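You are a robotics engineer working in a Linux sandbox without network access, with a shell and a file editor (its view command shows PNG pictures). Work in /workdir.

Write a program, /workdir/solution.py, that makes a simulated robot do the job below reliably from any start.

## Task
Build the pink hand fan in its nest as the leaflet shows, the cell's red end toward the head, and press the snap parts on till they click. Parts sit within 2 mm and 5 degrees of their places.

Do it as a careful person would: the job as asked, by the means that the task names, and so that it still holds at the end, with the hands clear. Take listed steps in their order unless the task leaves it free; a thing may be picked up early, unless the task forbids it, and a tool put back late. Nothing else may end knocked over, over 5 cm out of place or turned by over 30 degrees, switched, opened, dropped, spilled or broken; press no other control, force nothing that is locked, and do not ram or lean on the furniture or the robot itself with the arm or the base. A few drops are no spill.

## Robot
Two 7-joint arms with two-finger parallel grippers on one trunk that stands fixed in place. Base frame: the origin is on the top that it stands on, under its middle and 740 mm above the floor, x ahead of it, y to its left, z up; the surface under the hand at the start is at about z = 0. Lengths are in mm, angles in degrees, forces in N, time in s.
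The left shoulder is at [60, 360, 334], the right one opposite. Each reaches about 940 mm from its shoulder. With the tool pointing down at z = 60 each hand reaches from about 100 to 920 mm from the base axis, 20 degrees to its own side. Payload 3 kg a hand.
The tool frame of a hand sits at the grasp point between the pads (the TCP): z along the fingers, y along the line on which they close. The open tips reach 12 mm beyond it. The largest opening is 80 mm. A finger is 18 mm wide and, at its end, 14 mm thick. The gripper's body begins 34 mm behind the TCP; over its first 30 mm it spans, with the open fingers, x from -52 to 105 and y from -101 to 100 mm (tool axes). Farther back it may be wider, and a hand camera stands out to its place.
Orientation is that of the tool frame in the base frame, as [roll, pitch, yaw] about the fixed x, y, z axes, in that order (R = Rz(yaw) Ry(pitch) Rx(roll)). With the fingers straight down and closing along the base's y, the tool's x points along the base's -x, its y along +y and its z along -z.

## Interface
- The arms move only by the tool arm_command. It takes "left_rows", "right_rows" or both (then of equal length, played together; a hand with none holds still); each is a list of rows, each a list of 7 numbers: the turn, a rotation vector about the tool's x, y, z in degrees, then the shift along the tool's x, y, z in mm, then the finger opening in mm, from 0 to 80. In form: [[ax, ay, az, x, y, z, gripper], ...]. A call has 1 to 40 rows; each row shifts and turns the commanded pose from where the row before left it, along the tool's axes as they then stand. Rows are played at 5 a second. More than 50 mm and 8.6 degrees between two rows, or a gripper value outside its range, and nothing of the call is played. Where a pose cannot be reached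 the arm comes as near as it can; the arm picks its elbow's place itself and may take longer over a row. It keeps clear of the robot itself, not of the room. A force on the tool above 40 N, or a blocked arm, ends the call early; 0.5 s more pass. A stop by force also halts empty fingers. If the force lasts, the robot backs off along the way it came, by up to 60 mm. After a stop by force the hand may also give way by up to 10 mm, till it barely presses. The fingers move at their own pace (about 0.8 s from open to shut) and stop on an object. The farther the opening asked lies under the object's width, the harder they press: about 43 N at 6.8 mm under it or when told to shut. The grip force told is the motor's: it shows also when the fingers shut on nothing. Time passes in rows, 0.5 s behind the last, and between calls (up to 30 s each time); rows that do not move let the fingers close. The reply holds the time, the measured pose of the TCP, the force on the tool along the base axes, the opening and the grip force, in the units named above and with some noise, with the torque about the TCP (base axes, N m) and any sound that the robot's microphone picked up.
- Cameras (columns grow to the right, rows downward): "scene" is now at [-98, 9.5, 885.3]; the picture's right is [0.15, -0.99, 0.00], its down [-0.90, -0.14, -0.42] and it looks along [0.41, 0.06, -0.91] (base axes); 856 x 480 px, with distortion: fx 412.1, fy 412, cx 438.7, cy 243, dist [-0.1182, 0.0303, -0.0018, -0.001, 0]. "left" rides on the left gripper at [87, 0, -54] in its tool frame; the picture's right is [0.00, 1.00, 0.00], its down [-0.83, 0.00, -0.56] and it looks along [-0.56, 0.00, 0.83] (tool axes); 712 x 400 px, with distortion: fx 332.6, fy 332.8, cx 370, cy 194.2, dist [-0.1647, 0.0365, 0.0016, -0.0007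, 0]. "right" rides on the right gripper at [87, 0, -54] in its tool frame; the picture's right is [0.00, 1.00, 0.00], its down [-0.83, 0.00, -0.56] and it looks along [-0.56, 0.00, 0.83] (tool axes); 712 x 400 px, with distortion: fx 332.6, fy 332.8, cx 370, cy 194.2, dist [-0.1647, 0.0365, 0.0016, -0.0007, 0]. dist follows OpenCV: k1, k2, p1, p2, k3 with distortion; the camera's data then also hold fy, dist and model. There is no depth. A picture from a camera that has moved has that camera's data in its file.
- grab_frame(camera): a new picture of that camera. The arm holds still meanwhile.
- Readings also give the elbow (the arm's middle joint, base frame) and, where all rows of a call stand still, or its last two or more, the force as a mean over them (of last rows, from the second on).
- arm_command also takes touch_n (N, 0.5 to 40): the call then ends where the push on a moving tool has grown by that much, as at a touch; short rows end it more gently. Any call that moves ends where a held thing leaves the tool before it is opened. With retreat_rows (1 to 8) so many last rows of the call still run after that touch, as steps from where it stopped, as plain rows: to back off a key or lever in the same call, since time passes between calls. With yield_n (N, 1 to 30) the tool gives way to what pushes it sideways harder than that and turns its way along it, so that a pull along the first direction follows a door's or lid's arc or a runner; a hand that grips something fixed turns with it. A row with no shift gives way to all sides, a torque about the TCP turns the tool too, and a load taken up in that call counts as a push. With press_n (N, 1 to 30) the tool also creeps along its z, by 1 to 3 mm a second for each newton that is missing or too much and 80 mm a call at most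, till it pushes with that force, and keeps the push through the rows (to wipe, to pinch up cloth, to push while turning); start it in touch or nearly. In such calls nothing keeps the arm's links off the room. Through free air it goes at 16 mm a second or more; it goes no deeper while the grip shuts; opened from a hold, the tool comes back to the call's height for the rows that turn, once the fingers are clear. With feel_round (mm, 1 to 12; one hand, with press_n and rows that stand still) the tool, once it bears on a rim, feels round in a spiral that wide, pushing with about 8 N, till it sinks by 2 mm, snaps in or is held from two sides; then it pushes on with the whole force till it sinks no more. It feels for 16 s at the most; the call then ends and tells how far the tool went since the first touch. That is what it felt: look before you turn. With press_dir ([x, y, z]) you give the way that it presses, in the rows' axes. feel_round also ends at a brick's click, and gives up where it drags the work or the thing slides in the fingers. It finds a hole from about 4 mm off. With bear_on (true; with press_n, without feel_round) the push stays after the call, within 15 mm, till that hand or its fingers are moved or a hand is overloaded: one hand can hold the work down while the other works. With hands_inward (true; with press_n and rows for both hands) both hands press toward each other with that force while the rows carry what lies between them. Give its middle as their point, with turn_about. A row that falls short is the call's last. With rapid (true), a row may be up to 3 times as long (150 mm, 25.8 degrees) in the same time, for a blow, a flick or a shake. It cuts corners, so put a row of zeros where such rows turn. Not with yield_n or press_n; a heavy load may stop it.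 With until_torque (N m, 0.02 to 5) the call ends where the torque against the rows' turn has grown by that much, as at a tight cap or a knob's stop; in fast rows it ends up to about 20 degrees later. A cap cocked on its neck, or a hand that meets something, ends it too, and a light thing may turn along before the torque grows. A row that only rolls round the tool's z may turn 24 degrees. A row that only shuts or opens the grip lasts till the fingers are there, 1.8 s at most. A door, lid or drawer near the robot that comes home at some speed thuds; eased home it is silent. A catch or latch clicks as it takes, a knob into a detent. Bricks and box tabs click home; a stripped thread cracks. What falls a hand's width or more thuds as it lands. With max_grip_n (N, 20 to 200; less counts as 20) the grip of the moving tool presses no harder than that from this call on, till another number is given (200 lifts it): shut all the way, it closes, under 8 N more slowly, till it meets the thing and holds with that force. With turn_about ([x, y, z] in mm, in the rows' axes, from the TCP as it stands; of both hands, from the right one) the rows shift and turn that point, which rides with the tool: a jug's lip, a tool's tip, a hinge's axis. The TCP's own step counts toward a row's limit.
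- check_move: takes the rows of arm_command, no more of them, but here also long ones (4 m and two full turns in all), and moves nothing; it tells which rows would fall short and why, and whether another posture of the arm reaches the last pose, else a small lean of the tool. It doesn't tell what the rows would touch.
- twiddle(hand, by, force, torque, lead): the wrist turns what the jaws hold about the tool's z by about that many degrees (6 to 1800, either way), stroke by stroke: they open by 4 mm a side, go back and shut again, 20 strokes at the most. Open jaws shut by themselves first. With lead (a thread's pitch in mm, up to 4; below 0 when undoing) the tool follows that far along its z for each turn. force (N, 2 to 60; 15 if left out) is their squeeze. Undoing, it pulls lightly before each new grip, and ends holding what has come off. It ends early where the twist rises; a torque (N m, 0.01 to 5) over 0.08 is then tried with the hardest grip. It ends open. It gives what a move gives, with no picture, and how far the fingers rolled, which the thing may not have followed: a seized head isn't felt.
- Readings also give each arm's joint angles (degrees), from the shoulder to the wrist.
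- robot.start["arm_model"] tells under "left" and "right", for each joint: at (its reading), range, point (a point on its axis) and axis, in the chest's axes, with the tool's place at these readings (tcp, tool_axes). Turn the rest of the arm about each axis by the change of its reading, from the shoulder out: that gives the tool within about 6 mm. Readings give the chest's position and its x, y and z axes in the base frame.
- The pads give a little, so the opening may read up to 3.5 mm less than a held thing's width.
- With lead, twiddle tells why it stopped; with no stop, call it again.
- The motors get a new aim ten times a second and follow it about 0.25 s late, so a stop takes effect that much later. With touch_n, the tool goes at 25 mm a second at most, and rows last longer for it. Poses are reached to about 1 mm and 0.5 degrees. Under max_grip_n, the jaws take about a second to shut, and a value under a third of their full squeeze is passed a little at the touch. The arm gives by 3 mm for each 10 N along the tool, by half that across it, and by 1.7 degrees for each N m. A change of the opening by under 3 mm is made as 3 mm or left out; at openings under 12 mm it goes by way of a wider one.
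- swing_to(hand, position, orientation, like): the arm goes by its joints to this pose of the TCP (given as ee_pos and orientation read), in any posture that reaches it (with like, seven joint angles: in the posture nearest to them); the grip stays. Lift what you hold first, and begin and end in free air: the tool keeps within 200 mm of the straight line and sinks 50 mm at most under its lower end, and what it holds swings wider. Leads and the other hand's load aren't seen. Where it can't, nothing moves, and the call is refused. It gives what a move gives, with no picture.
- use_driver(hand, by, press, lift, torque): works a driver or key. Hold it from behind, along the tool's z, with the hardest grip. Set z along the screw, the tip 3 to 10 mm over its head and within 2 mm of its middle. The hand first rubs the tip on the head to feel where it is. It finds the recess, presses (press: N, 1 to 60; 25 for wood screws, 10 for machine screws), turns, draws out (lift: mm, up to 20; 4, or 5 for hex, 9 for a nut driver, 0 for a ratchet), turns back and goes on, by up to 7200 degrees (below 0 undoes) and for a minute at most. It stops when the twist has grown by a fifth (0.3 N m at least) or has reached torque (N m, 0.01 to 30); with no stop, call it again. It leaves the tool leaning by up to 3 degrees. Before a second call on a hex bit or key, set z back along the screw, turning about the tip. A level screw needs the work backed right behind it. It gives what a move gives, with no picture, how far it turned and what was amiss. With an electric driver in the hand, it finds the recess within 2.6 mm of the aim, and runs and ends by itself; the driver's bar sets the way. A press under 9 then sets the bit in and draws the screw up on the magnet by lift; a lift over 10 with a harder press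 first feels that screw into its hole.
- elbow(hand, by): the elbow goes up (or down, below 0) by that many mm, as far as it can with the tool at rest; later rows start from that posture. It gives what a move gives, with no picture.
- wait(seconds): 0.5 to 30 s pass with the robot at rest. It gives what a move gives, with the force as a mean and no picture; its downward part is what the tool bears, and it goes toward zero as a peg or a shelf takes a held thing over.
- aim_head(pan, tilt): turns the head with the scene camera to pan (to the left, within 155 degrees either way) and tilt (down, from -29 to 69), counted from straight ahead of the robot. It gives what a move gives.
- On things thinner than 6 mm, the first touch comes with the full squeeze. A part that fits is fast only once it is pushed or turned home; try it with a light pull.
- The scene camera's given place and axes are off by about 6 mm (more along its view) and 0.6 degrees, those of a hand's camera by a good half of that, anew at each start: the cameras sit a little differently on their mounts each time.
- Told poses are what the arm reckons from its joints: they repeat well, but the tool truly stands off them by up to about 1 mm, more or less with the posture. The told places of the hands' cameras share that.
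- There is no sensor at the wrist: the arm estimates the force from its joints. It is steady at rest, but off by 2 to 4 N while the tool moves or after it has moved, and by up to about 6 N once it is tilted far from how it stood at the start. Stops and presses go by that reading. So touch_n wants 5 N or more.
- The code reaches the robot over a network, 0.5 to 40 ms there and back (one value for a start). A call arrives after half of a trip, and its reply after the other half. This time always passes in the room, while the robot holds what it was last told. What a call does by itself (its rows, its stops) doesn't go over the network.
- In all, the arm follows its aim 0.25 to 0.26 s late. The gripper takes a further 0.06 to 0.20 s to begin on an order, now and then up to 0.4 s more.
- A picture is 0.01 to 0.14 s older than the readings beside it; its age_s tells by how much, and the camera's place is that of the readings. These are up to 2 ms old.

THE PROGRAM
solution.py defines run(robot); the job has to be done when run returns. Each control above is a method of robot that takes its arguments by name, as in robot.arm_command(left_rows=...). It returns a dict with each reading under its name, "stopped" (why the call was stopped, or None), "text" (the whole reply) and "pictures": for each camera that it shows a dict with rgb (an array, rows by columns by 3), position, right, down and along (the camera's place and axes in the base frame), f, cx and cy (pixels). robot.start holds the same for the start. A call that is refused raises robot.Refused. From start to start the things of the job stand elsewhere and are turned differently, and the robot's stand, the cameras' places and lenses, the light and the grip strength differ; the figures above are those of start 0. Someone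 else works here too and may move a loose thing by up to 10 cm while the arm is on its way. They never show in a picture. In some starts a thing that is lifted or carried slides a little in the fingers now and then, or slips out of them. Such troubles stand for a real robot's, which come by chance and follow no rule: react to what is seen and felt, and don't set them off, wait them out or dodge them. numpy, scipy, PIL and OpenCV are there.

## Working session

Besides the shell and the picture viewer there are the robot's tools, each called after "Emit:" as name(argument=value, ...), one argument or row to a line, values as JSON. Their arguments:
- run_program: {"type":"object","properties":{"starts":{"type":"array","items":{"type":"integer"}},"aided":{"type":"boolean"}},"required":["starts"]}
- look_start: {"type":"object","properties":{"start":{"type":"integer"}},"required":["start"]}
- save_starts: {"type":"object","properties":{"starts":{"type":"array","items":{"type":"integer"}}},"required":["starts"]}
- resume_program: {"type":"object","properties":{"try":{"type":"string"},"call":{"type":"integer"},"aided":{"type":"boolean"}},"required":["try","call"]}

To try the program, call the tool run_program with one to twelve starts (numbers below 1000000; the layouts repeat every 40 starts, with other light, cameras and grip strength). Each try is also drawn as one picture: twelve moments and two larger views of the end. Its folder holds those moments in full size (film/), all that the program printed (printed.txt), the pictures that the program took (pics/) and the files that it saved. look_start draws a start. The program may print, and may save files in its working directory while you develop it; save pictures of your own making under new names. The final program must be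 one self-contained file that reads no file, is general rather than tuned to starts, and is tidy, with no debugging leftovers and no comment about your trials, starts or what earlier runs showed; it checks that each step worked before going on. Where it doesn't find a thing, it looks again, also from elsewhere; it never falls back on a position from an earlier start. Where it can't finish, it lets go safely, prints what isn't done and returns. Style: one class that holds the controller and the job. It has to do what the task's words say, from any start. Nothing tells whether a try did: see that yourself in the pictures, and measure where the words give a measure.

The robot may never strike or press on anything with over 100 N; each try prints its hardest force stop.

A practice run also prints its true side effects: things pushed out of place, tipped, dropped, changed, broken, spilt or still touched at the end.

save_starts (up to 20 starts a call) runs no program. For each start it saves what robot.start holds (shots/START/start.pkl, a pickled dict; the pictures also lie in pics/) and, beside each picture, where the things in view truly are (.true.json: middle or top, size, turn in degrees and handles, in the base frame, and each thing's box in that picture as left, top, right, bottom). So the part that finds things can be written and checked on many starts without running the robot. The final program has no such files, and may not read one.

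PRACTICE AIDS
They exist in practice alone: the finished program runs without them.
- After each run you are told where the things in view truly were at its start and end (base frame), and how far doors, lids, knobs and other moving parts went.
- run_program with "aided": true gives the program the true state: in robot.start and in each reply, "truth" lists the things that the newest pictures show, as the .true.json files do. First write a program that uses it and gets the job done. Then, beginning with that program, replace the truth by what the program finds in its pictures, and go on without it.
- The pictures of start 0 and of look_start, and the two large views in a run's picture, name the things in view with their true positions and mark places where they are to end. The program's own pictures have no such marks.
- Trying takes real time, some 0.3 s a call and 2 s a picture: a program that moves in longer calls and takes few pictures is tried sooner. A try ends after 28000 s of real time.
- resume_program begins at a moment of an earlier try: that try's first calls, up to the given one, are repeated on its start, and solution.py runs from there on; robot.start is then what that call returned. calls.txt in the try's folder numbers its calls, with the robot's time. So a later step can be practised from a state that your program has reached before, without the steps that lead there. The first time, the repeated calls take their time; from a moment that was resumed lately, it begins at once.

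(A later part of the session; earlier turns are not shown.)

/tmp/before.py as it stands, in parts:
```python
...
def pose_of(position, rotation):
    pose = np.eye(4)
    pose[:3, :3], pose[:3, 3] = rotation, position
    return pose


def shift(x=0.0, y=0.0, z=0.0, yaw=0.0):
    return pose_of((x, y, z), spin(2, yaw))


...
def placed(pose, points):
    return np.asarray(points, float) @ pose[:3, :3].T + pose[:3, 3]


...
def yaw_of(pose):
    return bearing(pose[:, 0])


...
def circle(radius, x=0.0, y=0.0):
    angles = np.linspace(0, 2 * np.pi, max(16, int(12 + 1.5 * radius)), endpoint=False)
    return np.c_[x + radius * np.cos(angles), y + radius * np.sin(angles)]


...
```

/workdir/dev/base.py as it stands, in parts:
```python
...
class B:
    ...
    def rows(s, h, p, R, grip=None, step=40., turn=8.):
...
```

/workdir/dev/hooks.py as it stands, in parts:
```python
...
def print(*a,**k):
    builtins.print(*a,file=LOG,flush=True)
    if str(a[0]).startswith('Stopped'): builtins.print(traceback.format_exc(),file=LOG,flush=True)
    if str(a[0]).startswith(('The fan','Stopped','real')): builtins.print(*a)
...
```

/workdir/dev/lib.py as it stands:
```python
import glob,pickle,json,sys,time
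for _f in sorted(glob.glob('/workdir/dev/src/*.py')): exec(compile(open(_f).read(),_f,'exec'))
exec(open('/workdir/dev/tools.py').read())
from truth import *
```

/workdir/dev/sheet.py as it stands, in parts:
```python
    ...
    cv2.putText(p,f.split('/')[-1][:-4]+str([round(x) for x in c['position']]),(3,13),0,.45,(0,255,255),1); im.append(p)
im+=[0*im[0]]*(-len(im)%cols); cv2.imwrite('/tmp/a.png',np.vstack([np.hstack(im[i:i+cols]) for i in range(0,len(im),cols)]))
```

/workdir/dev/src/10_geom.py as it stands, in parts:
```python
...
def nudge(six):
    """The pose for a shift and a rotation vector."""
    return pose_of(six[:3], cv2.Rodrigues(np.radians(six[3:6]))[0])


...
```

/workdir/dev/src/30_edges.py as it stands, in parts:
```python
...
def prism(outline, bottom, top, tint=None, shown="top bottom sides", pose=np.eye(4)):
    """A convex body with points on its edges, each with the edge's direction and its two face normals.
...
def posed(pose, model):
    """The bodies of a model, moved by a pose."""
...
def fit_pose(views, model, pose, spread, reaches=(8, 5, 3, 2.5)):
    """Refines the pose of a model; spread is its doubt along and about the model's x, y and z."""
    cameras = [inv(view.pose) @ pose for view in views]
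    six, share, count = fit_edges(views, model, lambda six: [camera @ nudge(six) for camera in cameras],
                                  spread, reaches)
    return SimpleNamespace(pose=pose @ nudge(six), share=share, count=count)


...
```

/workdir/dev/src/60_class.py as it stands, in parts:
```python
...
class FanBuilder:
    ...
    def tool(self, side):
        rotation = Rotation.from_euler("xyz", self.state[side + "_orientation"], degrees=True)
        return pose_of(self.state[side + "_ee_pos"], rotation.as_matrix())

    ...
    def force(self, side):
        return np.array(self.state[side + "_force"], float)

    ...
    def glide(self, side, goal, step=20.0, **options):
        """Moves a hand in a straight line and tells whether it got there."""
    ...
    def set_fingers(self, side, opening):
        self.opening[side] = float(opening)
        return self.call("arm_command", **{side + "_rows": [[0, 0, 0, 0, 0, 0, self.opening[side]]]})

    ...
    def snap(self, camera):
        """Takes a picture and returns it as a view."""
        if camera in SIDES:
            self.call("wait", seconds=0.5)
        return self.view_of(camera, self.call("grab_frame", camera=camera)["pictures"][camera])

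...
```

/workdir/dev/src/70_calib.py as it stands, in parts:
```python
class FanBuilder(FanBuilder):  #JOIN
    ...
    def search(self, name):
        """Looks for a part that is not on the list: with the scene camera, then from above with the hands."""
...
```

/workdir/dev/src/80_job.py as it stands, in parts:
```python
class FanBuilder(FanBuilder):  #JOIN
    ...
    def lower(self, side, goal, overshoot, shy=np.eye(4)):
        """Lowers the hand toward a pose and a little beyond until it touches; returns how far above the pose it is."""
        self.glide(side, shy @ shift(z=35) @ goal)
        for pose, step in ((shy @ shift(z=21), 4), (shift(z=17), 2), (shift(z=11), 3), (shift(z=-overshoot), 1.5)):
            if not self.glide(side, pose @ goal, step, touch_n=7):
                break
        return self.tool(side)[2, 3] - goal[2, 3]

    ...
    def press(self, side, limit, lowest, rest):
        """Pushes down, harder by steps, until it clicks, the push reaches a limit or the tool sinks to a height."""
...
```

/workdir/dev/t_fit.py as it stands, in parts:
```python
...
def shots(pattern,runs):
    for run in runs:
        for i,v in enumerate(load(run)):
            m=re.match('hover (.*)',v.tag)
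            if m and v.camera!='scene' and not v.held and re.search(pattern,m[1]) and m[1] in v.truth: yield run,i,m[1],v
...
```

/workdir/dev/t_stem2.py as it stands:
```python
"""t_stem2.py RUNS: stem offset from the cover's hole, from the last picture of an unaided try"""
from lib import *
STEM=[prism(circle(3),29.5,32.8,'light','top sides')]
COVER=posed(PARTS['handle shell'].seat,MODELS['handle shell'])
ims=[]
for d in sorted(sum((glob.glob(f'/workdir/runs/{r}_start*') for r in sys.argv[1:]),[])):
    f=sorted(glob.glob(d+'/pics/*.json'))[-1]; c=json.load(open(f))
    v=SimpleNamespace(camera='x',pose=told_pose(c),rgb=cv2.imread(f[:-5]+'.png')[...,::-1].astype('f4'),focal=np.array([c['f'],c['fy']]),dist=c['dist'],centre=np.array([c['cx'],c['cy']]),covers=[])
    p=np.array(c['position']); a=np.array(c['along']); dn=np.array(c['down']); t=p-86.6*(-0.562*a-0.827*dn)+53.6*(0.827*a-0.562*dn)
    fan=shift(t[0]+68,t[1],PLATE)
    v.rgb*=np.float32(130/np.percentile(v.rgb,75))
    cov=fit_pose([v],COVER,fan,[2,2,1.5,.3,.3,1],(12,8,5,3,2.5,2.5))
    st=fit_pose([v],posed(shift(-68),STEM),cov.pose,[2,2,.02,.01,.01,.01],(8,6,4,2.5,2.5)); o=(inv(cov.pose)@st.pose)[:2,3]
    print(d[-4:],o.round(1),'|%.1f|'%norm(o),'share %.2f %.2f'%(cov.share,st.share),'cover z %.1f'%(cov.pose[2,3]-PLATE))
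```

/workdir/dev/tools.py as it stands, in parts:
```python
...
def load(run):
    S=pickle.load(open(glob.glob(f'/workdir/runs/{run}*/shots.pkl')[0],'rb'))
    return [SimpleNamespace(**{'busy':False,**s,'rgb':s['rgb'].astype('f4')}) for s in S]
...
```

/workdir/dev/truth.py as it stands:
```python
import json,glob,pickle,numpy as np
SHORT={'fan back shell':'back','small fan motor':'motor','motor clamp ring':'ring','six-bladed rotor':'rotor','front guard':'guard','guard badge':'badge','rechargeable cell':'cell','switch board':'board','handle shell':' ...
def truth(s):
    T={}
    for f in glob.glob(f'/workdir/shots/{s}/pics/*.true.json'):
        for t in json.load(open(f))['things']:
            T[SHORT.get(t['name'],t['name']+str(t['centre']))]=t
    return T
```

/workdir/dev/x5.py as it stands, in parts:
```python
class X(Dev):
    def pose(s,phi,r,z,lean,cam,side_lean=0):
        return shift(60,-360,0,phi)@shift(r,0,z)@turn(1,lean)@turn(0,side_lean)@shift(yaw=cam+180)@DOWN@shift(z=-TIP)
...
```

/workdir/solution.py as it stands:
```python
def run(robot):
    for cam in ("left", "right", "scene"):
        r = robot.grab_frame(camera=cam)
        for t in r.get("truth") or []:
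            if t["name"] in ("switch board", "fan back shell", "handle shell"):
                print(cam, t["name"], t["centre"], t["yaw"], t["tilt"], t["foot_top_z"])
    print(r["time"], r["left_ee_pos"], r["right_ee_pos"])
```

Emit:
resume_program(
  try="052_start2049",
  call=358,
  aided=true,
)

```text
start 2049: the program crashed; ended at 440 s after 3 calls; force stops 0; side effects: none; picture: runs/054_start2049/film.png
truly, at the start (base frame, mm): fan back shell middle [361.0, 213.0, 10.0], turned -102.0 degrees; small fan motor middle [412.0, -299.0, 13.0], turned 78.0 degrees; switch board middle [217.0, -228.0, 10.0], turned 97.0 degrees; motor clamp ring middle [425.0, -78.0, 5.0], turned 73.0 degrees; six-bladed rotor middle [550.0, -281.0, 7.0], turned 82.0 degrees; front guard middle [466.0, 361.0, 16.0], turned -76.0 degrees; guard badge middle [137.0, -80.0, 5.0], turned 129.0 degrees; rechargeable cell middle [290.0, -384.0, 9.0], turned -91.0 degrees; handle shell middle [261.0, 352.0, 9.0], turned -124.0 degrees; push button middle [191.0, 84.0, 5.0], turned 25.0 degrees; hand fan leaflet middle [627.0, 30.0, 133.0], turned -90.0 degrees; unfinished fan middle [381.0, -463.0, 34.0], turned -93.0 degrees; unfinished fan middle [466.0, -548.0, 34.0], turned -87.0 degrees; cell rest middle [288.0, -135.0, 9.0], turned -90.0 degrees
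truly, at the end (base frame, mm): fan back shell middle [353.0, 30.0, 20.0], turned -90.0 degrees; switch board middle [341.0, 30.0, 34.0], turned -90.0 degrees; motor clamp ring middle [413.0, 30.0, 24.0], turned 133.0 degrees; six-bladed rotor middle [413.0, 30.0, 37.0], turned 150.0 degrees; front guard middle [413.0, 30.0, 40.0], turned -76.0 degrees; guard badge middle [413.0, 30.0, 53.0], turned 129.0 degrees; handle shell middle [305.0, 29.0, 30.0], turned -90.0 degrees; push button middle [191.0, 84.0, 5.0], turned 25.0 degrees; cell rest middle [288.0, -135.0, 9.0], turned -90.0 degrees; hand fan leaflet middle [627.0, 30.0, 133.0], turned -90.0 degrees
left fan back shell [353.0, 30.0, 20.0] -90.0 0 [10.0, 30.0]
left switch board [341.0, 30.0, 34.0] -90.0 0 [24.0, 44.0]
left handle shell [305.0, 29.0, 30.0] -90.0 0 [21.0, 39.0]
right fan back shell [353.0, 30.0, 20.0] -90.0 0 [10.0, 30.0]
right switch board [341.0, 30.0, 34.0] -90.0 0 [24.0, 44.0]
right handle shell [305.0, 29.0, 30.0] -90.0 0 [21.0, 39.0]
scene fan back shell [353.0, 30.0, 20.0] -90.0 0 [10.0, 30.0]
scene switch board [341.0, 30.0, 34.0] -90.0 0 [24.0, 44.0]
scene handle shell [305.0, 29.0, 30.0] -90.0 0 [21.0, 39.0]
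Traceback (most recent call last):
  File "solution.py", line 7, in run
    print(r["time"], r["left_ee_pos"], r["right_ee_pos"])
          ~^^^^^^^^
KeyError: 'time'
```

Emit:
resume_program(
  try="052_start2049",
  call=341,
  aided=true,
)

```text
start 2049: the program crashed; ended at 419 s after 3 calls; force stops 0; side effects: hf cover is still touched; picture: runs/055_start2049/film.png
truly, at the start (base frame, mm): fan back shell middle [361.0, 213.0, 10.0], turned -102.0 degrees; small fan motor middle [412.0, -299.0, 13.0], turned 78.0 degrees; switch board middle [217.0, -228.0, 10.0], turned 97.0 degrees; motor clamp ring middle [425.0, -78.0, 5.0], turned 73.0 degrees; six-bladed rotor middle [550.0, -281.0, 7.0], turned 82.0 degrees; front guard middle [466.0, 361.0, 16.0], turned -76.0 degrees; guard badge middle [137.0, -80.0, 5.0], turned 129.0 degrees; rechargeable cell middle [290.0, -384.0, 9.0], turned -91.0 degrees; handle shell middle [261.0, 352.0, 9.0], turned -124.0 degrees; push button middle [191.0, 84.0, 5.0], turned 25.0 degrees; hand fan leaflet middle [627.0, 30.0, 133.0], turned -90.0 degrees; unfinished fan middle [381.0, -463.0, 34.0], turned -93.0 degrees; unfinished fan middle [466.0, -548.0, 34.0], turned -87.0 degrees; cell rest middle [288.0, -135.0, 9.0], turned -90.0 degrees
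truly, at the end (base frame, mm): fan back shell middle [353.0, 30.0, 20.0], turned -90.0 degrees; switch board middle [341.0, 30.0, 34.0], turned -90.0 degrees; six-bladed rotor middle [413.0, 30.0, 37.0], turned 150.0 degrees; front guard middle [413.0, 30.0, 40.0], turned -76.0 degrees; guard badge middle [413.0, 30.0, 53.0], turned 129.0 degrees; rechargeable cell middle [287.0, 29.0, 25.0], turned -90.0 degrees; handle shell middle [260.0, 352.0, 9.0], turned -124.0 degrees; push button middle [191.0, 84.0, 5.0], turned 25.0 degrees
left fan back shell [353.0, 30.0, 20.0] -90.0 0 [10.0, 30.0]
left switch board [341.0, 30.0, 34.0] -90.0 0 [24.0, 44.0]
left handle shell [260.0, 352.0, 9.0] -124.0 0 [0.0, 17.0]
right fan back shell [353.0, 30.0, 20.0] -90.0 0 [10.0, 30.0]
right switch board [341.0, 30.0, 34.0] -90.0 0 [24.0, 44.0]
right handle shell [260.0, 352.0, 9.0] -124.0 0 [0.0, 17.0]
scene fan back shell [353.0, 30.0, 20.0] -90.0 0 [10.0, 30.0]
scene switch board [341.0, 30.0, 34.0] -90.0 0 [24.0, 44.0]
scene handle shell [260.0, 352.0, 9.0] -124.0 0 [0.0, 17.0]
Traceback (most recent call last):
  File "solution.py", line 7, in run
    print(r["time"], r["left_ee_pos"], r["right_ee_pos"])
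          ~^^^^^^^^
KeyError: 'time'
```

```bash
cd /workdir && cat > dev/x_wedge.py <<'E'
np.set_printoptions(suppress=True,precision=1)
STEM=[prism(circle(3),29.5,32.8,'light','top sides')]
COVER=posed(PARTS['handle shell'].seat,MODELS['handle shell'])
class P(FanBuilder):
    def call(s,c,**a):
        r=super().call(c,**a)
        for t in r.get('truth') or []: s.truth[t['name']]=t
        if r.get('heard'): print(' heard',str(r['heard'])[:50])
        if r.get('stopped') and 'as much as' not in r['stopped']: print(' stop',r['stopped'][:90])
        return r
    def gauge(s,label):
        s.set_fingers(s.side,30); s.glide(s.side,shift(z=HOVER)@s.top,12)
        v=s.snap(s.side)
        cov=fit_pose([v],COVER,s.fanp,[2,2,.7,.1,.1,1],(12,8,5,3,2.5,2.5))
        st=fit_pose([v],posed(shift(-68),STEM),cov.pose,[2,2,.02,.01,.01,.01],(8,6,4,2.5,2.5)); o=(inv(cov.pose)@st.pose)[:2,3]
        t,u=s.truth['switch board'],s.truth['fan back shell']
        print(label,o,np.subtract(t['centre'],u['centre'])[:2]+(12,0),t['yaw']-u['yaw'],t['tilt'],t['foot_top_z'],u['centre'],u['tilt']); s.off=o; s.wedged=t['foot_top_z'][0]<24 or t['tilt']>0; return o
    def remedy(s,lift=2.5):
        side=s.side; at=shift(*s.off,0)@s.top@shift(z=4.0)
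        s.set_fingers(side,16); h=s.lower(side,at,0); s.call('arm_command',**{side+'_rows':[[0]*7]},max_grip_n=20); s.opening[side]=0.
        w=s.state[side+'_grip_width']
        s.glide(side,shift(z=lift)@at,1); f=s.force(side); s.glide(side,shift(-s.off[0],-s.off[1],lift)@at,1); s.glide(side,shift(-s.off[0],-s.off[1],0.8)@at,1)
        print(' remedy h %.1f w %.1f'%(h,w),f,s.force(side)); s.set_fingers(side,16)
def begin(robot,side,x,y):
    st=dict(robot.start); pics=dict(st.get('pictures') or {})
    for c in SIDES: pics[c]=robot.grab_frame(camera=c)['pictures'][c]
    st.update(robot.wait(seconds=0.5)); st['pictures']=pics
    class R:
        start=st
        def __getattr__(s,k): return getattr(robot,k)
    s=P(R()); s.truth={}; s.side=side; s.opening={k:s.state[k+'_grip_width'] for k in SIDES}
    s.fanp=shift(x+68,y,PLATE); s.top=pose_of((x,y,PLATE+32.8+TIP),s.tool(side)[:3,:3]); return s
E
cat > dev/x_wedge1.py <<'E'
def run(robot):
    s=begin(robot,'left',345.3,29.8); side='left'; print(TIP,HOVER,s.tool(side)[:3,3],round(yaw_of(s.tool(side)@DOWN)))
    s.gauge('start')
    s.remedy(); s.gauge('remedy0')
    for F,dx in ((20,4),(30,5),(34,-5),(34,6)):
        rest=s.force(side)[2]; s.set_fingers(side,0); s.lower(side,s.top,1)
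        for _ in range(14):
            s.call('arm_command',left_rows=[[0,0,0,0,0,1.2,0]])
            if s.force(side)[2]-rest>F: break
        z=(s.tool(side)-s.top)[2,3]; d=s.tool(side)[:3,:3].T@np.array([dx/4,0,0]); s.call('arm_command',left_rows=[[0,0,0,*d,0]]*4)
        print(' pushed %.1f'%z,s.force(side)); s.glide(side,shift(z=15)@s.tool(side),4)
        s.gauge('push %d %d'%(F,dx))
        if s.wedged:
            for _ in range(2): s.remedy(); s.gauge('remedy')
            break
E
cat dev/build.py; python dev/build.py x_wedge.py x_wedge1.py
```

```text
import glob,sys,re
src=''.join(open(f).read() for f in sorted(glob.glob('/workdir/dev/src/*.py')))
src=re.sub(r'class FanBuilder\(FanBuilder\):  #JOIN\n','',src)
src=re.sub(r'\n+(# -{20,})',r'\n\n\n\1',src); src=re.sub(r'\n+(    # -{20,})',r'\n\n\1',src)
for extra in sys.argv[1:]: src+='\n\n'+open('/workdir/dev/'+extra).read()
open('/workdir/solution.py','w').write(src)
compile(src,'solution.py','exec'); print(len(src.splitlines()),'lines')
1922 lines
```

Emit:
resume_program(
  try="052_start2049",
  call=373,
  aided=true,
)

```text
start 2049: the program ran to its end; ended at 556 s after 103 calls; force stops 1, the hardest at 71 N; side effects: none; picture: runs/056_start2049/film.png
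truly, at the start (base frame, mm): fan back shell middle [361.0, 213.0, 10.0], turned -102.0 degrees; small fan motor middle [412.0, -299.0, 13.0], turned 78.0 degrees; switch board middle [217.0, -228.0, 10.0], turned 97.0 degrees; motor clamp ring middle [425.0, -78.0, 5.0], turned 73.0 degrees; six-bladed rotor middle [550.0, -281.0, 7.0], turned 82.0 degrees; front guard middle [466.0, 361.0, 16.0], turned -76.0 degrees; guard badge middle [137.0, -80.0, 5.0], turned 129.0 degrees; rechargeable cell middle [290.0, -384.0, 9.0], turned -91.0 degrees; handle shell middle [261.0, 352.0, 9.0], turned -124.0 degrees; push button middle [191.0, 84.0, 5.0], turned 25.0 degrees; hand fan leaflet middle [627.0, 30.0, 133.0], turned -90.0 degrees; unfinished fan middle [381.0, -463.0, 34.0], turned -93.0 degrees; unfinished fan middle [466.0, -548.0, 34.0], turned -87.0 degrees; cell rest middle [288.0, -135.0, 9.0], turned -90.0 degrees
truly, at the end (base frame, mm): fan back shell middle [354.0, 29.0, 20.0], turned -90.0 degrees; switch board middle [342.0, 29.0, 34.0], turned -90.0 degrees; motor clamp ring middle [414.0, 29.0, 24.0], turned 132.0 degrees; six-bladed rotor middle [414.0, 29.0, 37.0], turned 150.0 degrees; front guard middle [414.0, 29.0, 40.0], turned -77.0 degrees; guard badge middle [414.0, 29.0, 53.0], turned 129.0 degrees; handle shell middle [305.0, 29.0, 29.0], turned -90.0 degrees; push button middle [191.0, 84.0, 5.0], turned 25.0 degrees; cell rest middle [288.0, -135.0, 9.0], turned -90.0 degrees; hand fan leaflet middle [627.0, 30.0, 133.0], turned -90.0 degrees
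12.2 50.0 [306.1  29.3  90.2] 0
start [ 0.  -0.8] [ 0. -1.] -2.0 0 [24.0, 44.0] [353.0, 30.0, 20.0] 0
 remedy h -0.6 w 4.5 [ 0.6 -2.9 -3.5] [ 0.9 -3.  -0.3]
remedy0 [-0.  -0.3] [ 0. -1.] -3.0 0 [24.0, 44.0] [353.0, 31.0, 20.0] 0
 pushed 1.3 [-12.6   4.   22. ]
push 20 4 [ 0.3 -0.4] [0. 0.] -2.0 0 [24.0, 44.0] [354.0, 30.0, 20.0] 0
 pushed 1.1 [-17.9   5.5  32. ]
push 30 5 [ 0.4 -0.1] [0. 0.] 0.0 0 [24.0, 44.0] [354.0, 30.0, 20.0] 0
 pushed 1.1 [ 7.8  9.  30.6]
push 34 -5 [-0.3 -0.2] [ 0. -1.] 0.0 0 [24.0, 44.0] [352.0, 30.0, 20.0] 0
 stop stopped in row 4 (left hand): the force on the tool passed its limit at 71 N (the readings
 pushed 1.3 [ 1.4 -0.4 -0.6]
push 34 6 [ 0.4 -0.3] [0. 0.] 0.0 0 [24.0, 44.0] [354.0, 29.0, 20.0] 0
```

```bash
cd /workdir; cp keep/solution_final_051.py solution.py; cd dev; cat > t_wedge.py <<'E'
import glob,pickle,re,sys,numpy as np,multiprocessing as mp
def one(f):
    log=open(f.replace('shots.pkl','log.txt')).read()
    if 'The fan is built' not in log or '===== handle shell' not in log: return
    S=pickle.load(open(f,'rb')); seq=[]
    for s in S:
        t=s['truth'].get('switch board'); u=s['truth'].get('back shell')
        if t and u and 'switch board' in s['built']: seq.append((s['tag'],t['foot_top_z'][0],t['tilt'],t['centre'][0]-u['centre'][0]+12,t['centre'][1]-u['centre'][1],t['yaw']-u['yaw']))
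    part=log[log.index('===== handle shell'):log.index('===== push button')]
    return f.split('/')[3],seq,[l for l in part.split('\n') if l.startswith((' lower',' press',' insert','  HEARD','  STOP'))]
if __name__=='__main__':
    F=sorted(glob.glob('/workdir/runs/03[0-9]_start*/shots.pkl')+glob.glob('/workdir/runs/0[45][0-9]_start*/shots.pkl'))
    F=[f for f in F if glob.glob(f.replace('shots.pkl','log.txt'))]
    R=[r for r in mp.Pool(2).map(one,F,1) if r]; pickle.dump(R,open('wedge.pkl','wb'))
    print(len(R))
    for n,seq,L in R:
        k=[i for i,q in enumerate(seq) if q[1]<24 or q[2]>0]
        if k:
            print(n,'before:',seq[k[0]-1] if k[0] else None,'first:',seq[k[0]])
            for l in L:
                if l.startswith((' press','  HEARD','  STOP')): print('     ',l[:150])
E
python t_wedge.py; python t_stem2.py 044 045 046 2>&1 | awk '{printf "%s:%s ", $1, $(NF-6)}'
```

```text
134
032_start202 before: ('over handle shell', 24.0, 0, 0.0, 0.0, 0.0) first: ('hover push button', 23.0, 1, 1.0, -1.0, 1.0)
       press True 1.1/4 1.0/7 1.0/10 0.9/15 0.8/17 -0.0/18 -0.0/4 [-0.16 -0.15]
036_start265 before: ('over handle shell', 24.0, 0, 0.0, 0.0, 0.0) first: ('hover push button', 24.0, 1, 2.0, 1.0, 0.0)
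       press True 2.0/7 2.1/8 2.0/10 1.9/16 1.9/17 1.8/20 0.8/21 0.8/9 [0.29 0.42]
036_start273 before: ('over handle shell', 24.0, 0, -1.0, -1.0, 0.0) first: ('hover push button', 22.0, 5, -1.0, 0.0, 0.0)
       press True 0.9/7 0.9/8 0.7/11 0.7/14 -0.2/15 -0.2/2 [0.12 0.08]
037_start276 before: ('over handle shell', 24.0, 0, -1.0, 0.0, 0.0) first: ('hover push button', 23.0, 1, -2.0, 0.0, 0.0)
       press True 0.9/5 0.9/8 0.8/10 0.8/12 0.7/18 -0.5/18 -0.4/5 [ 0.15 -0.34]
038_start289 before: ('over handle shell', 24.0, 0, 0.0, 0.0, 0.0) first: ('hover push button', 23.0, 1, 2.0, 0.0, 0.0)
       press True 0.8/5 0.8/8 0.7/11 0.6/15 0.6/18 0.5/20 -0.2/21 -0.2/7 [0.24 0.38]
038_start290 before: ('over handle shell', 24.0, 0, 0.0, 0.0, 0.0) first: ('hover push button', 23.0, 2, 2.0, 0.0, 0.0)
       press True 1.0/5 1.0/8 0.9/10 0.8/15 0.8/17 0.7/20 0.7/23 -0.3/24 -0.3/8 [-0.09  0.68]
041_start1018 before: ('over handle shell', 24.0, 0, 0.0, 0.0, 0.0) first: ('hover push button', 23.0, 1, 1.0, 0.0, 2.0)
       press True 1.5/2 1.5/4 1.4/7 1.2/12 1.2/14 1.1/16 1.2/18 0.1/20 0.3/5 [-0.17 -0.06]
042_start1047 before: ('gauge released', 24.0, 0, 1.0, 0.0, 0.0) first: ('gauge pressed', 23.0, 1, 1.0, 0.0, 1.0)
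       press True 1.4/4 1.3/7 1.2/10 1.1/15 0.0/15 0.2/5 [0.23 0.31]
042_start1048 before: None first: ('hover handle shell', 23.0, 1, 2.0, 0.0, -1.0)
       press True 1.7/2 1.6/5 1.5/14 1.4/15 1.3/18 1.3/20 0.2/21 0.6/0 [0.38 0.04]
047_start2028 before: ('over handle shell', 24.0, 0, 0.0, 0.0, 0.0) first: ('hover push button', 23.0, 3, 1.0, 1.0, 7.0)
       press True 1.3/4 1.2/6 1.0/9 1.0/11 0.8/16 -0.1/17 0.0/5 [-0.23  0.31]
048_start3040 before: ('over handle shell', 24.0, 0, 0.0, -1.0, 0.0) first: ('hover push button', 23.0, 1, -2.0, 0.0, 0.0)
       press True 1.3/6 1.2/10 1.0/14 0.2/20 2.5/2 [ 0.12 -0.64]
049_start69 before: ('over handle shell', 24.0, 0, 0.0, 0.0, 0.0) first: ('hover push button', 24.0, 1, 1.0, 1.0, 4.0)
       press True 1.2/8 1.1/10 1.1/12 1.0/15 0.9/18 0.2/23 0.4/5 [-0.12  0.5 ]
050_start1053 before: ('over handle shell', 24.0, 0, 0.0, 1.0, 0.0) first: ('hover push button', 23.0, 1, 1.0, 0.0, -1.0)
       press True 1.5/3 1.4/6 1.3/8 1.2/14 1.2/17 1.1/19 0.1/20 0.3/4 [-0.04 -0.14]
050_start282 before: ('over handle shell', 24.0, 0, 0.0, 0.0, 0.0) first: ('hover push button', 23.0, 1, 1.0, 1.0, -5.0)
       press True 1.5/3 1.4/8 1.2/11 1.2/14 1.1/16 0.7/18 0.9/3 [ 0.23 -0.24]
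050_start294 before: ('over handle shell', 24.0, 0, 0.0, 0.0, 0.0) first: ('hover push button', 23.0, 2, 1.0, 0.0, -1.0)
       press True 1.1/2 1.0/5 0.9/8 0.8/10 0.7/15 -0.4/15 -0.2/4 [0.03 0.06]
050_start299 before: ('over handle shell', 24.0, 0, -1.0, 0.0, 0.0) first: ('hover push button', 23.0, 2, 1.0, 0.0, 0.0)
       press True 2.1/5 2.0/8 2.0/10 1.8/16 0.8/17 1.0/3 [0.1  0.05]
2000:|0.0| 2001:|0.3| 2002:|0.2| 2003:|0.7| 2004:|0.3| 2005:|0.6| 2006:|0.5| 2007:|0.1| 2008:|0.6| 2009:|0.3| 2010:|0.5| 2011:|0.5| 2012:|0.4| 2013:|0.2| 2014:|0.4| 2015:|0.4| 2016:|0.6| 2017:|0.5| 2018:|1.1| 2019:|0.5| 2020:|0.9| 2021:|0.2| 2022:|0.4| 2023:|0.4| 2018:|0.5| 2024:|0.2| 2025:|0.3| 2026:|0.3| 2027:|0.5| 2028:|0.3| 2029:|0.5| 2030:|0.5| 2031:|0.6| 2032:|0.8| 2033:|0.3| 2058:|1.9| 
```

```bash
cd /workdir; cd dev; python - <<'E'
import glob,pickle,numpy as np,cv2
from lib import *
out=[]
for f in sorted(glob.glob('/workdir/runs/03[2-5]_start*/shots.pkl')):
    log=open(f.replace('shots.pkl','log.txt')).read() if glob.glob(f.replace('shots.pkl','log.txt')) else ''
    if 'handle shell' not in log or not any(k in f for k in ('217','241','243','249','252','256','262','240')): continue
    for s in pickle.load(open(f,'rb')):
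        t=s['truth'].get('handle shell')
        if t and t['tilt']>150 and s['camera']!='scene':
            v=SimpleNamespace(**s); c=np.array(t['centre']); d=norm(c-v.pose[:3,3]); q=placed(inv(v.pose),c)
            if d<190 and q[2]>0 and abs(q[0]/q[2])<.5 and abs(q[1]/q[2])<.4: out.append((d,f,s['rgb']))
    if len(out)>6: break
print([(round(d),f[14:26]) for d,f,_ in out])
if out: cv2.imwrite('/tmp/a.png',np.vstack([o[2][...,::-1] for o in sorted(out,key=lambda o:o[0])[:2]]))
E
```

```text
[(151, '033_start217'), (137, '033_start217'), (102, '033_start217'), (104, '033_start217'), (105, '033_start217'), (104, '033_start217'), (137, '033_start217'), (102, '033_start217'), (101, '033_start217'), (102, '033_start217'), (102, '033_start217'), (136, '033_start217'), (102, '033_start217'), (101, '033_start217'), (102, '033_start217'), (101, '033_start217'), (137, '033_start217'), (102, '033_start217'), (102, '033_start217'), (101, '033_start217'), (101, '033_start217'), (137, '033_start217'), (102, '033_start217'), (102, '033_start217'), (102, '033_start217'), (102, '033_start217'), (137, '033_start217'), (103, '033_start217'), (103, '033_start217'), (102, '033_start217'), (102, '033_start217'), (137, '033_start217'), (102, '033_start217'), (101, '033_start217'), (102, '033_start217'), (101, '033_start217'), (137, '033_start217'), (101, '033_start217'), (101, '033_start217'), (101, '033_start217'), (101, '033_start217')]
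```

View /tmp/a.png

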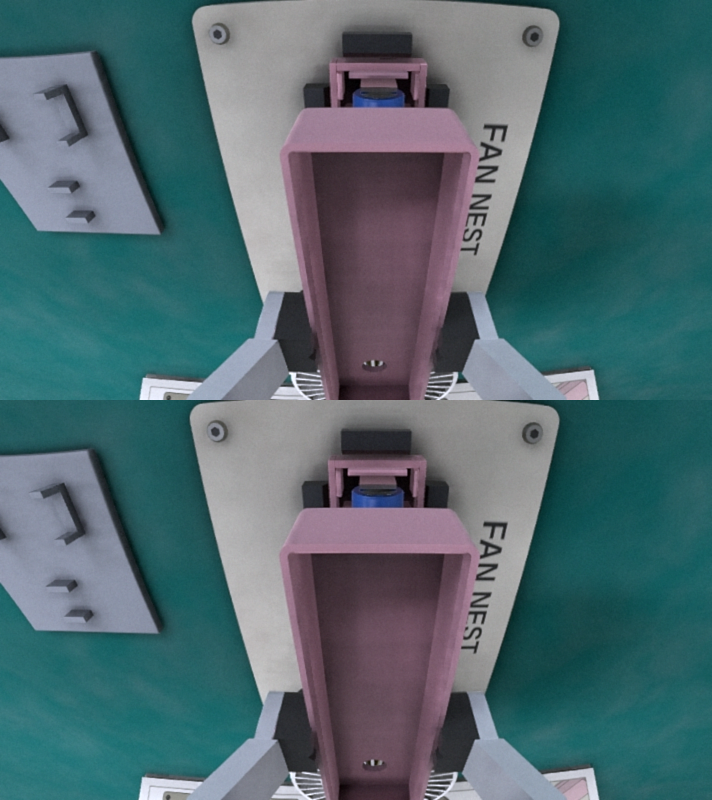

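```bash
cd /workdir && python - <<'E'
import re
s=open('/workdir/solution.py').read()
for n in ('pinch','take','rows_to'):
    m=re.search(r'\n    def %s\(.*?(?=\n    def |\Z)'%n,s,re.S); print(m.group(0))
E
cat > dev/x_wedge2.py <<'E'
def run(robot):
    s=begin(robot,'left',345.2,29.9); side='left'
    top=s.top@shift(z=32.8-27.4); rest=s.force(side)[2]
    s.set_fingers(side,16); h=s.lower(side,top,1); f=s.force(side)
    s.opening[side]=0.; s.call('arm_command',left_rows=[[0]*7],max_grip_n=20)
    print('h %.1f'%h,f,'pinched',s.state['left_grip_width'],s.state['left_finger_force'],s.force(side),(s.tool(side)-top)[:3,3])
    log=[]
    for _ in range(16):
        if s.clicked or s.force(side)[2]-rest>33: break
        s.call('arm_command',left_rows=[[0,0,0,0,0,1.2,0]]); log.append('%.1f/%.0f'%((s.tool(side)-top)[2,3],s.force(side)[2]))
    print(s.clicked,' '.join(log),s.force(side))
    s.call('arm_command',left_rows=[[0,0,0,0,0,-max(0,s.force(side)[2]-rest)/3.2,0]]); s.set_fingers(side,16); s.glide(side,shift(z=HOVER)@s.top,12)
    s.gauge('end')
E
python dev/build.py x_wedge.py x_wedge2.py
```

```text
    def pinch(self, name, grip):
        """Shuts the fingers on a part and tells whether it is between them."""
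        self.set_fingers(grip.side, 0)
        in_hand = inv(self.tool(grip.side)) @ grip.part
        in_hand[1, 3] -= placed(in_hand, placed(inv(grip.part) @ grip.tool, (0, 0, TIP)))[1]
        self.held = SimpleNamespace(side=grip.side, name=name, pose=in_hand, width=grip.width, rest=grip.rest,
                                    firm=True)
        if self.holds() and not self.held.firm:
            self.note_slip()
        return self.holds()


    def take(self, name, grip):
        """Grips and lifts a part, or only shifts it where the grip is meant for that. Tells whether it is held."""
        side = grip.side
        if not (self.reach(grip) and (grip.sweep or self.pinch(name, grip))):
            self.set_fingers(side, grip.opening)
            self.barred.append((side, grip.tool))
        elif grip.sweep:
            openings = np.arange(grip.width + 4, grip.opening, 4.0)[::-1]
            self.call("arm_command", **{side + "_rows": [[0] * 6 + [opening] for opening in openings.tolist()]})
            self.set_fingers(side, grip.width + 15)
            self.places[name] = grip.part
        elif grip.drawn is not None:
            self.glide(side, grip.drawn, 3, touch_n=8)
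            self.note_loose()
            self.set_fingers(side, grip.opening)
        else:
            del self.places[name]
            if grip.direct:
                self.measure_grip(grip, self.snap(side))
        for goal in (self.tool(side) @ shift(z=-30), grip.hover):
            self.glide(side, goal, 10)
        return self.holds()


    def rows_to(self, side, goal, step):
        """Rows that lead straight to a goal, step mm at a time."""
        way = inv(self.aim.get(side, self.tool(side))) @ goal
        rotation = turn_vector(way)
        count = int(np.clip(np.ceil(max(norm(way[:3, 3]) / step, norm(rotation) / 6)), 1, 38))
        return [[*(rotation / count).tolist(), *(way[:3, 3] @ nudge(np.r_[0, 0, 0, rotation * i / count])[:3, :3]
                                                 / count).tolist(), self.opening[side]] for i in range(count)]

1920 lines
```

Emit:
resume_program(
  try="052_start2049",
  call=358,
  aided=true,
)

```text
start 2049: the program ran to its end; ended at 463 s after 26 calls; force stops 0; side effects: none; picture: runs/057_start2049/film.png
truly, at the start (base frame, mm): fan back shell middle [361.0, 213.0, 10.0], turned -102.0 degrees; small fan motor middle [412.0, -299.0, 13.0], turned 78.0 degrees; switch board middle [217.0, -228.0, 10.0], turned 97.0 degrees; motor clamp ring middle [425.0, -78.0, 5.0], turned 73.0 degrees; six-bladed rotor middle [550.0, -281.0, 7.0], turned 82.0 degrees; front guard middle [466.0, 361.0, 16.0], turned -76.0 degrees; guard badge middle [137.0, -80.0, 5.0], turned 129.0 degrees; rechargeable cell middle [290.0, -384.0, 9.0], turned -91.0 degrees; handle shell middle [261.0, 352.0, 9.0], turned -124.0 degrees; push button middle [191.0, 84.0, 5.0], turned 25.0 degrees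; hand fan leaflet middle [627.0, 30.0, 133.0], turned -90.0 degrees; unfinished fan middle [381.0, -463.0, 34.0], turned -93.0 degrees; unfinished fan middle [466.0, -548.0, 34.0], turned -87.0 degrees; cell rest middle [288.0, -135.0, 9.0], turned -90.0 degrees
truly, at the end (base frame, mm): fan back shell middle [353.0, 30.0, 20.0], turned -90.0 degrees; switch board middle [341.0, 30.0, 34.0], turned -93.0 degrees; motor clamp ring middle [413.0, 30.0, 24.0], turned 133.0 degrees; six-bladed rotor middle [413.0, 30.0, 37.0], turned 150.0 degrees; front guard middle [413.0, 30.0, 40.0], turned -76.0 degrees; guard badge middle [413.0, 30.0, 53.0], turned 129.0 degrees; handle shell middle [304.0, 30.0, 30.0], turned -90.0 degrees; push button middle [191.0, 84.0, 5.0], turned 25.0 degrees; cell rest middle [288.0, -135.0, 9.0], turned -90.0 degrees; hand fan leaflet middle [627.0, 30.0, 133.0], turned -90.0 degrees
h 0.8 [ 1.3 -1.3  3.7] pinched 4.5 20.2 [ 0.7 -1.   5.7] [ 0.3 -0.5  0.8]
False 0.8/9 0.8/11 0.8/14 0.7/16 0.7/21 0.7/24 0.7/27 0.6/30 0.6/33 [-5.5  4.8 32.6]
end [-0.6 -1. ] [0. 0.] -3.0 0 [24.0, 44.0] [353.0, 30.0, 20.0] 0
```

```bash
cd /workdir && cat > dev/x_wedge2.py <<'E'
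def run(robot):
    s=begin(robot,'left',345.2,29.9); side='left'
    top=s.top@shift(z=32.8-27.4); rest=s.force(side)[2]
    s.set_fingers(side,16); h=s.lower(side,top,1); f=s.force(side)
    s.set_fingers(side,5.6)
    print('h %.1f'%h,f,'pinched',s.state['left_grip_width'],s.state['left_finger_force'],s.force(side),(s.tool(side)-top)[:3,3])
    log=[]
    for _ in range(16):
        if s.clicked or s.force(side)[2]-rest>31: break
        s.call('arm_command',left_rows=[[0,0,0,0,0,1.2,s.opening[side]]]); log.append('%.1f/%.0f/%.1f/%.0f'%((s.tool(side)-top)[2,3],s.force(side)[2],s.state['left_grip_width'],s.state['left_finger_force']))
    print(s.clicked,' '.join(log),s.force(side))
    if not s.clicked: s.set_fingers(side,12); print('opened',s.clicked,s.force(side),s.state['left_grip_width'])
    s.call('arm_command',left_rows=[[0,0,0,0,0,-max(0,s.force(side)[2]-rest)/3.2,s.opening[side]]]); s.set_fingers(side,16); s.glide(side,shift(z=HOVER)@s.top,12)
    s.gauge('end')
E
python dev/build.py x_wedge.py x_wedge2.py
```

```text
1921 lines
```

Emit:
resume_program(
  try="052_start2049",
  call=358,
  aided=true,
)

```text
start 2049: the program ran to its end; ended at 465 s after 28 calls; force stops 0; side effects: none; picture: runs/058_start2049/film.png
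truly, at the start (base frame, mm): fan back shell middle [361.0, 213.0, 10.0], turned -102.0 degrees; small fan motor middle [412.0, -299.0, 13.0], turned 78.0 degrees; switch board middle [217.0, -228.0, 10.0], turned 97.0 degrees; motor clamp ring middle [425.0, -78.0, 5.0], turned 73.0 degrees; six-bladed rotor middle [550.0, -281.0, 7.0], turned 82.0 degrees; front guard middle [466.0, 361.0, 16.0], turned -76.0 degrees; guard badge middle [137.0, -80.0, 5.0], turned 129.0 degrees; rechargeable cell middle [290.0, -384.0, 9.0], turned -91.0 degrees; handle shell middle [261.0, 352.0, 9.0], turned -124.0 degrees; push button middle [191.0, 84.0, 5.0], turned 25.0 degrees; hand fan leaflet middle [627.0, 30.0, 133.0], turned -90.0 degrees; unfinished fan middle [381.0, -463.0, 34.0], turned -93.0 degrees; unfinished fan middle [466.0, -548.0, 34.0], turned -87.0 degrees; cell rest middle [288.0, -135.0, 9.0], turned -90.0 degrees
truly, at the end (base frame, mm): fan back shell middle [353.0, 30.0, 20.0], turned -90.0 degrees; switch board middle [341.0, 30.0, 34.0], turned -92.0 degrees; motor clamp ring middle [413.0, 30.0, 24.0], turned 133.0 degrees; six-bladed rotor middle [413.0, 31.0, 37.0], turned 150.0 degrees; front guard middle [413.0, 30.0, 40.0], turned -76.0 degrees; guard badge middle [413.0, 30.0, 53.0], turned 129.0 degrees; handle shell middle [304.0, 30.0, 29.0], turned -90.0 degrees; push button middle [191.0, 84.0, 5.0], turned 25.0 degrees; cell rest middle [288.0, -135.0, 9.0], turned -90.0 degrees; hand fan leaflet middle [627.0, 30.0, 133.0], turned -90.0 degrees
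h 1.0 [ 0.9 -0.7  0.8] pinched 5.6 3.3 [ 0.3 -1.9  0.7] [ 0.3 -0.4  1.2]
False 1.1/2/5.6/3 0.9/6/5.8/3 0.8/8/5.6/3 0.7/13/5.6/4 0.6/15/5.6/3 0.6/18/5.6/3 0.6/21/5.6/3 0.5/24/5.6/3 0.7/26/5.6/3 0.7/32/5.6/4 [-5.2  4.9 32.4]
 heard snap
opened True [ 1.6 -0.9  0.3] 11.5
end [ 0.1 -0.6] [0. 0.] -2.0 0 [24.0, 44.0] [353.0, 30.0, 20.0] 0
```

```bash
cd /workdir; cp keep/solution_final_051.py solution.py; cd dev; cat > t_wedge2.py <<'E'
import pickle,re,numpy as np
np.set_printoptions(suppress=True,precision=2,linewidth=200)
R=pickle.load(open('wedge.pkl','rb')); rows=[]
num=lambda s:[float(x) for x in re.findall(r'-?\d+\.?\d*',s)]
for n,seq,L in R:
    log=open(f'/workdir/runs/{n}/log.txt').read()
    a=log[log.index('===== handle shell'):log.index('===== push button')].split('\n'); b=log[log.index('===== push button'):].split('\n')
    fa=[l for l in a if l.startswith(' fan')]; fb=[l for l in b if l.startswith(' fan')]
    if not fa or not fb: continue
    A=num(fa[-1])[-3:]; B=num(fb[0])[-3:]
    k=[q for q in seq if q[1]<24 or q[2]>0]
    if k and k[0][0]=='hover handle shell': continue
    low=[l for l in a if l.startswith(' lower')]; pr=[l for l in a if l.startswith(' press')]
    thumb=int(n[:3])>=41
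    l0=num(low[-2 if thumb and len(low)>1 else -1])
    if len(l0)<14 or not pr: continue
    F=max(float(x.split('/')[1]) for x in pr[-1].split() if '/' in x)
    sl=[l for l in a if l.startswith(' slide')][-1]; tr=num(sl[sl.index('TRUE'):]) if 'TRUE' in sl else [0]*5
    rows.append((n,thumb,bool(k),k[0][3] if k else 0,*A,*np.subtract(B,A),l0[0],l0[7],l0[8],F))
print('name thumb wedged dx | fan before x y yaw | shift x y yaw | lay h, x, y | F')
for r in rows:
    if r[2]: print(r[0],int(r[1]),r[3],np.array(r[4:7]),np.array(r[7:10]),np.array(r[10:13]),r[13])
for th in (0,1):
  for w in (0,1):
    a=np.array([r[4:] for r in rows if r[1]==th and r[2]==w]); print('thumb',th,'wedged',w,len(a)); print('  mean',a.mean(0)); print('  std ',a.std(0))
E
python t_wedge2.py
```

```text
name thumb wedged dx | fan before x y yaw | shift x y yaw | lay h, x, y | F
032_start202 0 1.0 [0.65 0.   0.04] [-0.15 -0.04 -0.04] [ 1.1  0.  -0.1] 18.0
036_start265 0 2.0 [-0.06  0.16 -0.01] [0.24 0.18 0.01] [ 2.1  0.1 -0.2] 21.0
036_start273 0 -1.0 [-0.27 -0.11  0.1 ] [ 0.24 -0.33 -0.1 ] [ 1.  -0.2 -0.2] 15.0
037_start276 0 -2.0 [ 0.    0.61 -0.13] [ 0.14 -0.07  0.14] [ 1.  -0.3  0.1] 18.0
038_start289 0 2.0 [ 0.33 -0.2   0.05] [ 0.03 -0.37 -0.05] [ 0.9  0.2 -0.1] 21.0
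038_start290 0 2.0 [ 0.02 -0.04  0.03] [-0.47  0.06 -0.04] [1.1 0.4 0.8] 24.0
041_start1018 1 1.0 [ 0.58 -0.02  0.16] [-0.24 -0.14 -0.16] [ 1.2  0.1 -0.3] 20.0
042_start1047 1 1.0 [ 0.6  -0.14 -0.02] [-0.53  0.51  0.01] [ 1.1 -0.1  0.3] 15.0
047_start2028 1 1.0 [ 0.36 -0.24  0.08] [-0.23 -0.18 -0.07] [ 0.8 -0.4 -0.1] 17.0
048_start3040 1 -2.0 [ 0.    0.52 -0.12] [ 0.   -0.52  0.12] [1.2 0.4 0.3] 20.0
049_start69 1 1.0 [ 0.14 -0.27  0.05] [ 0.15 -0.44 -0.05] [1.6 0.3 0.1] 23.0
050_start1053 1 1.0 [ 0.07 -0.3   0.06] [ 0.34 -0.32 -0.05] [ 0.9 -0.1  0.2] 20.0
050_start282 1 1.0 [ 0.65 -0.06  0.15] [-0.43  0.47 -0.14] [ 1.  -0.1 -0.1] 18.0
050_start294 1 1.0 [ 0.   -0.27  0.02] [ 0.39  0.55 -0.02] [0.8 0.2 0.3] 15.0
050_start299 1 1.0 [ 0.75 -0.05  0.08] [-0.32 -0.15 -0.07] [ 1.3  0.  -0.2] 17.0
thumb 0 wedged 0 48
  mean [ 0.29 -0.04  0.01 -0.07  0.08 -0.01  1.11  0.05  0.08 18.96]
  std  [0.3  0.23 0.09 0.28 0.38 0.09 0.25 0.25 0.33 2.72]
thumb 0 wedged 1 6
  mean [ 0.11  0.07  0.01  0.   -0.09 -0.01  1.2   0.03  0.05 19.5 ]
  std  [0.3  0.27 0.07 0.25 0.2  0.08 0.41 0.24 0.35 2.87]
thumb 1 wedged 0 70
  mean [ 0.22 -0.07  0.01 -0.02  0.13 -0.    1.07  0.02  0.09 18.01]
  std  [0.31 0.27 0.08 0.27 0.39 0.08 0.21 0.31 0.27 2.64]
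thumb 1 wedged 1 9
  mean [ 0.35 -0.09  0.05 -0.1  -0.02 -0.05  1.1   0.03  0.06 18.33]
  std  [0.29 0.24 0.08 0.31 0.4  0.08 0.24 0.23 0.22 2.49]
```

```bash
cd /workdir; cat > dev/x_wedge3.py <<'E'
ALWAYS=False
def grab(s,load):
    side=s.side; top=shift(*(s.off*0.8),0)@s.top@shift(z=32.8-27.4); s.set_fingers(side,16); rest=s.force(side)[2]
    s.lower(side,top,1); at=s.tool(side)
    at=shift(z=-load/3.3 if load else 0.7)@at; s.glide(side,at,1.5); s.set_fingers(side,0); s.aim[side]=at
    return at
def go(s,poses):
    log=[]
    for p in poses:
        s.glide(s.side,p,1.0); log.append(s.force(s.side).round().astype(int).tolist())
    print('   ',s.state[s.side+'_grip_width'],log); s.set_fingers(s.side,16)
def lever(s,sign):
    at=grab(s,10); P=placed(at,(0,0,TIP))+(9*sign,0,0)
    go(s,[shift(*P)@nudge(np.r_[0,0,0,0,a*sign,0.])@shift(*-P)@at for a in (2.5,5,7.5,3,0)])
def lift(s):
    at=grab(s,0); go(s,[shift(z=z)@at for z in (2,4,0)])
def shove(s):
    at=grab(s,6); d=-s.off/norm(s.off); go(s,[shift(*d*k,0)@at for k in (2,3.5,5,1.5)])
def twist(s):
    at=grab(s,6); go(s,[at@shift(yaw=a) for a in (5,10,0,-5,-10,0)])
def run(robot):
    s=begin(robot,'left',345.2,29.9); side='left'
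    top=shift(-40.5+np.random.uniform(-3,3),0,0)@s.top@shift(z=32.8-27.2); rest=s.force(side)[2]
    s.set_fingers(side,0); s.lower(side,top,1); s.press(side,33,top[2,3]-3,rest); s.glide(side,shift(z=HOVER)@top,12)
    s.gauge('pressed')
    for name,f in (('lift',lift),('lever+',lambda s:lever(s,1)),('lever-',lambda s:lever(s,-1)),('twist',twist),('shove',shove)):
        if s.wedged or ALWAYS: f(s); s.gauge(name)
E
sed 's/ALWAYS=False/ALWAYS=True/' dev/x_wedge3.py > dev/x_wedge4.py; grep -n "^def nudge" -A8 dev/src/10_geom.py; python dev/build.py x_wedge.py x_wedge4.py
```

```text
30:def nudge(six):
31-    """The pose for a shift and a rotation vector."""
32-    return pose_of(six[:3], cv2.Rodrigues(np.radians(six[3:6]))[0])
33-
34-
35-def turn_vector(pose):
36-    return Rotation.from_matrix(pose[:3, :3]).as_rotvec(degrees=True)
37-
38-
1934 lines
```

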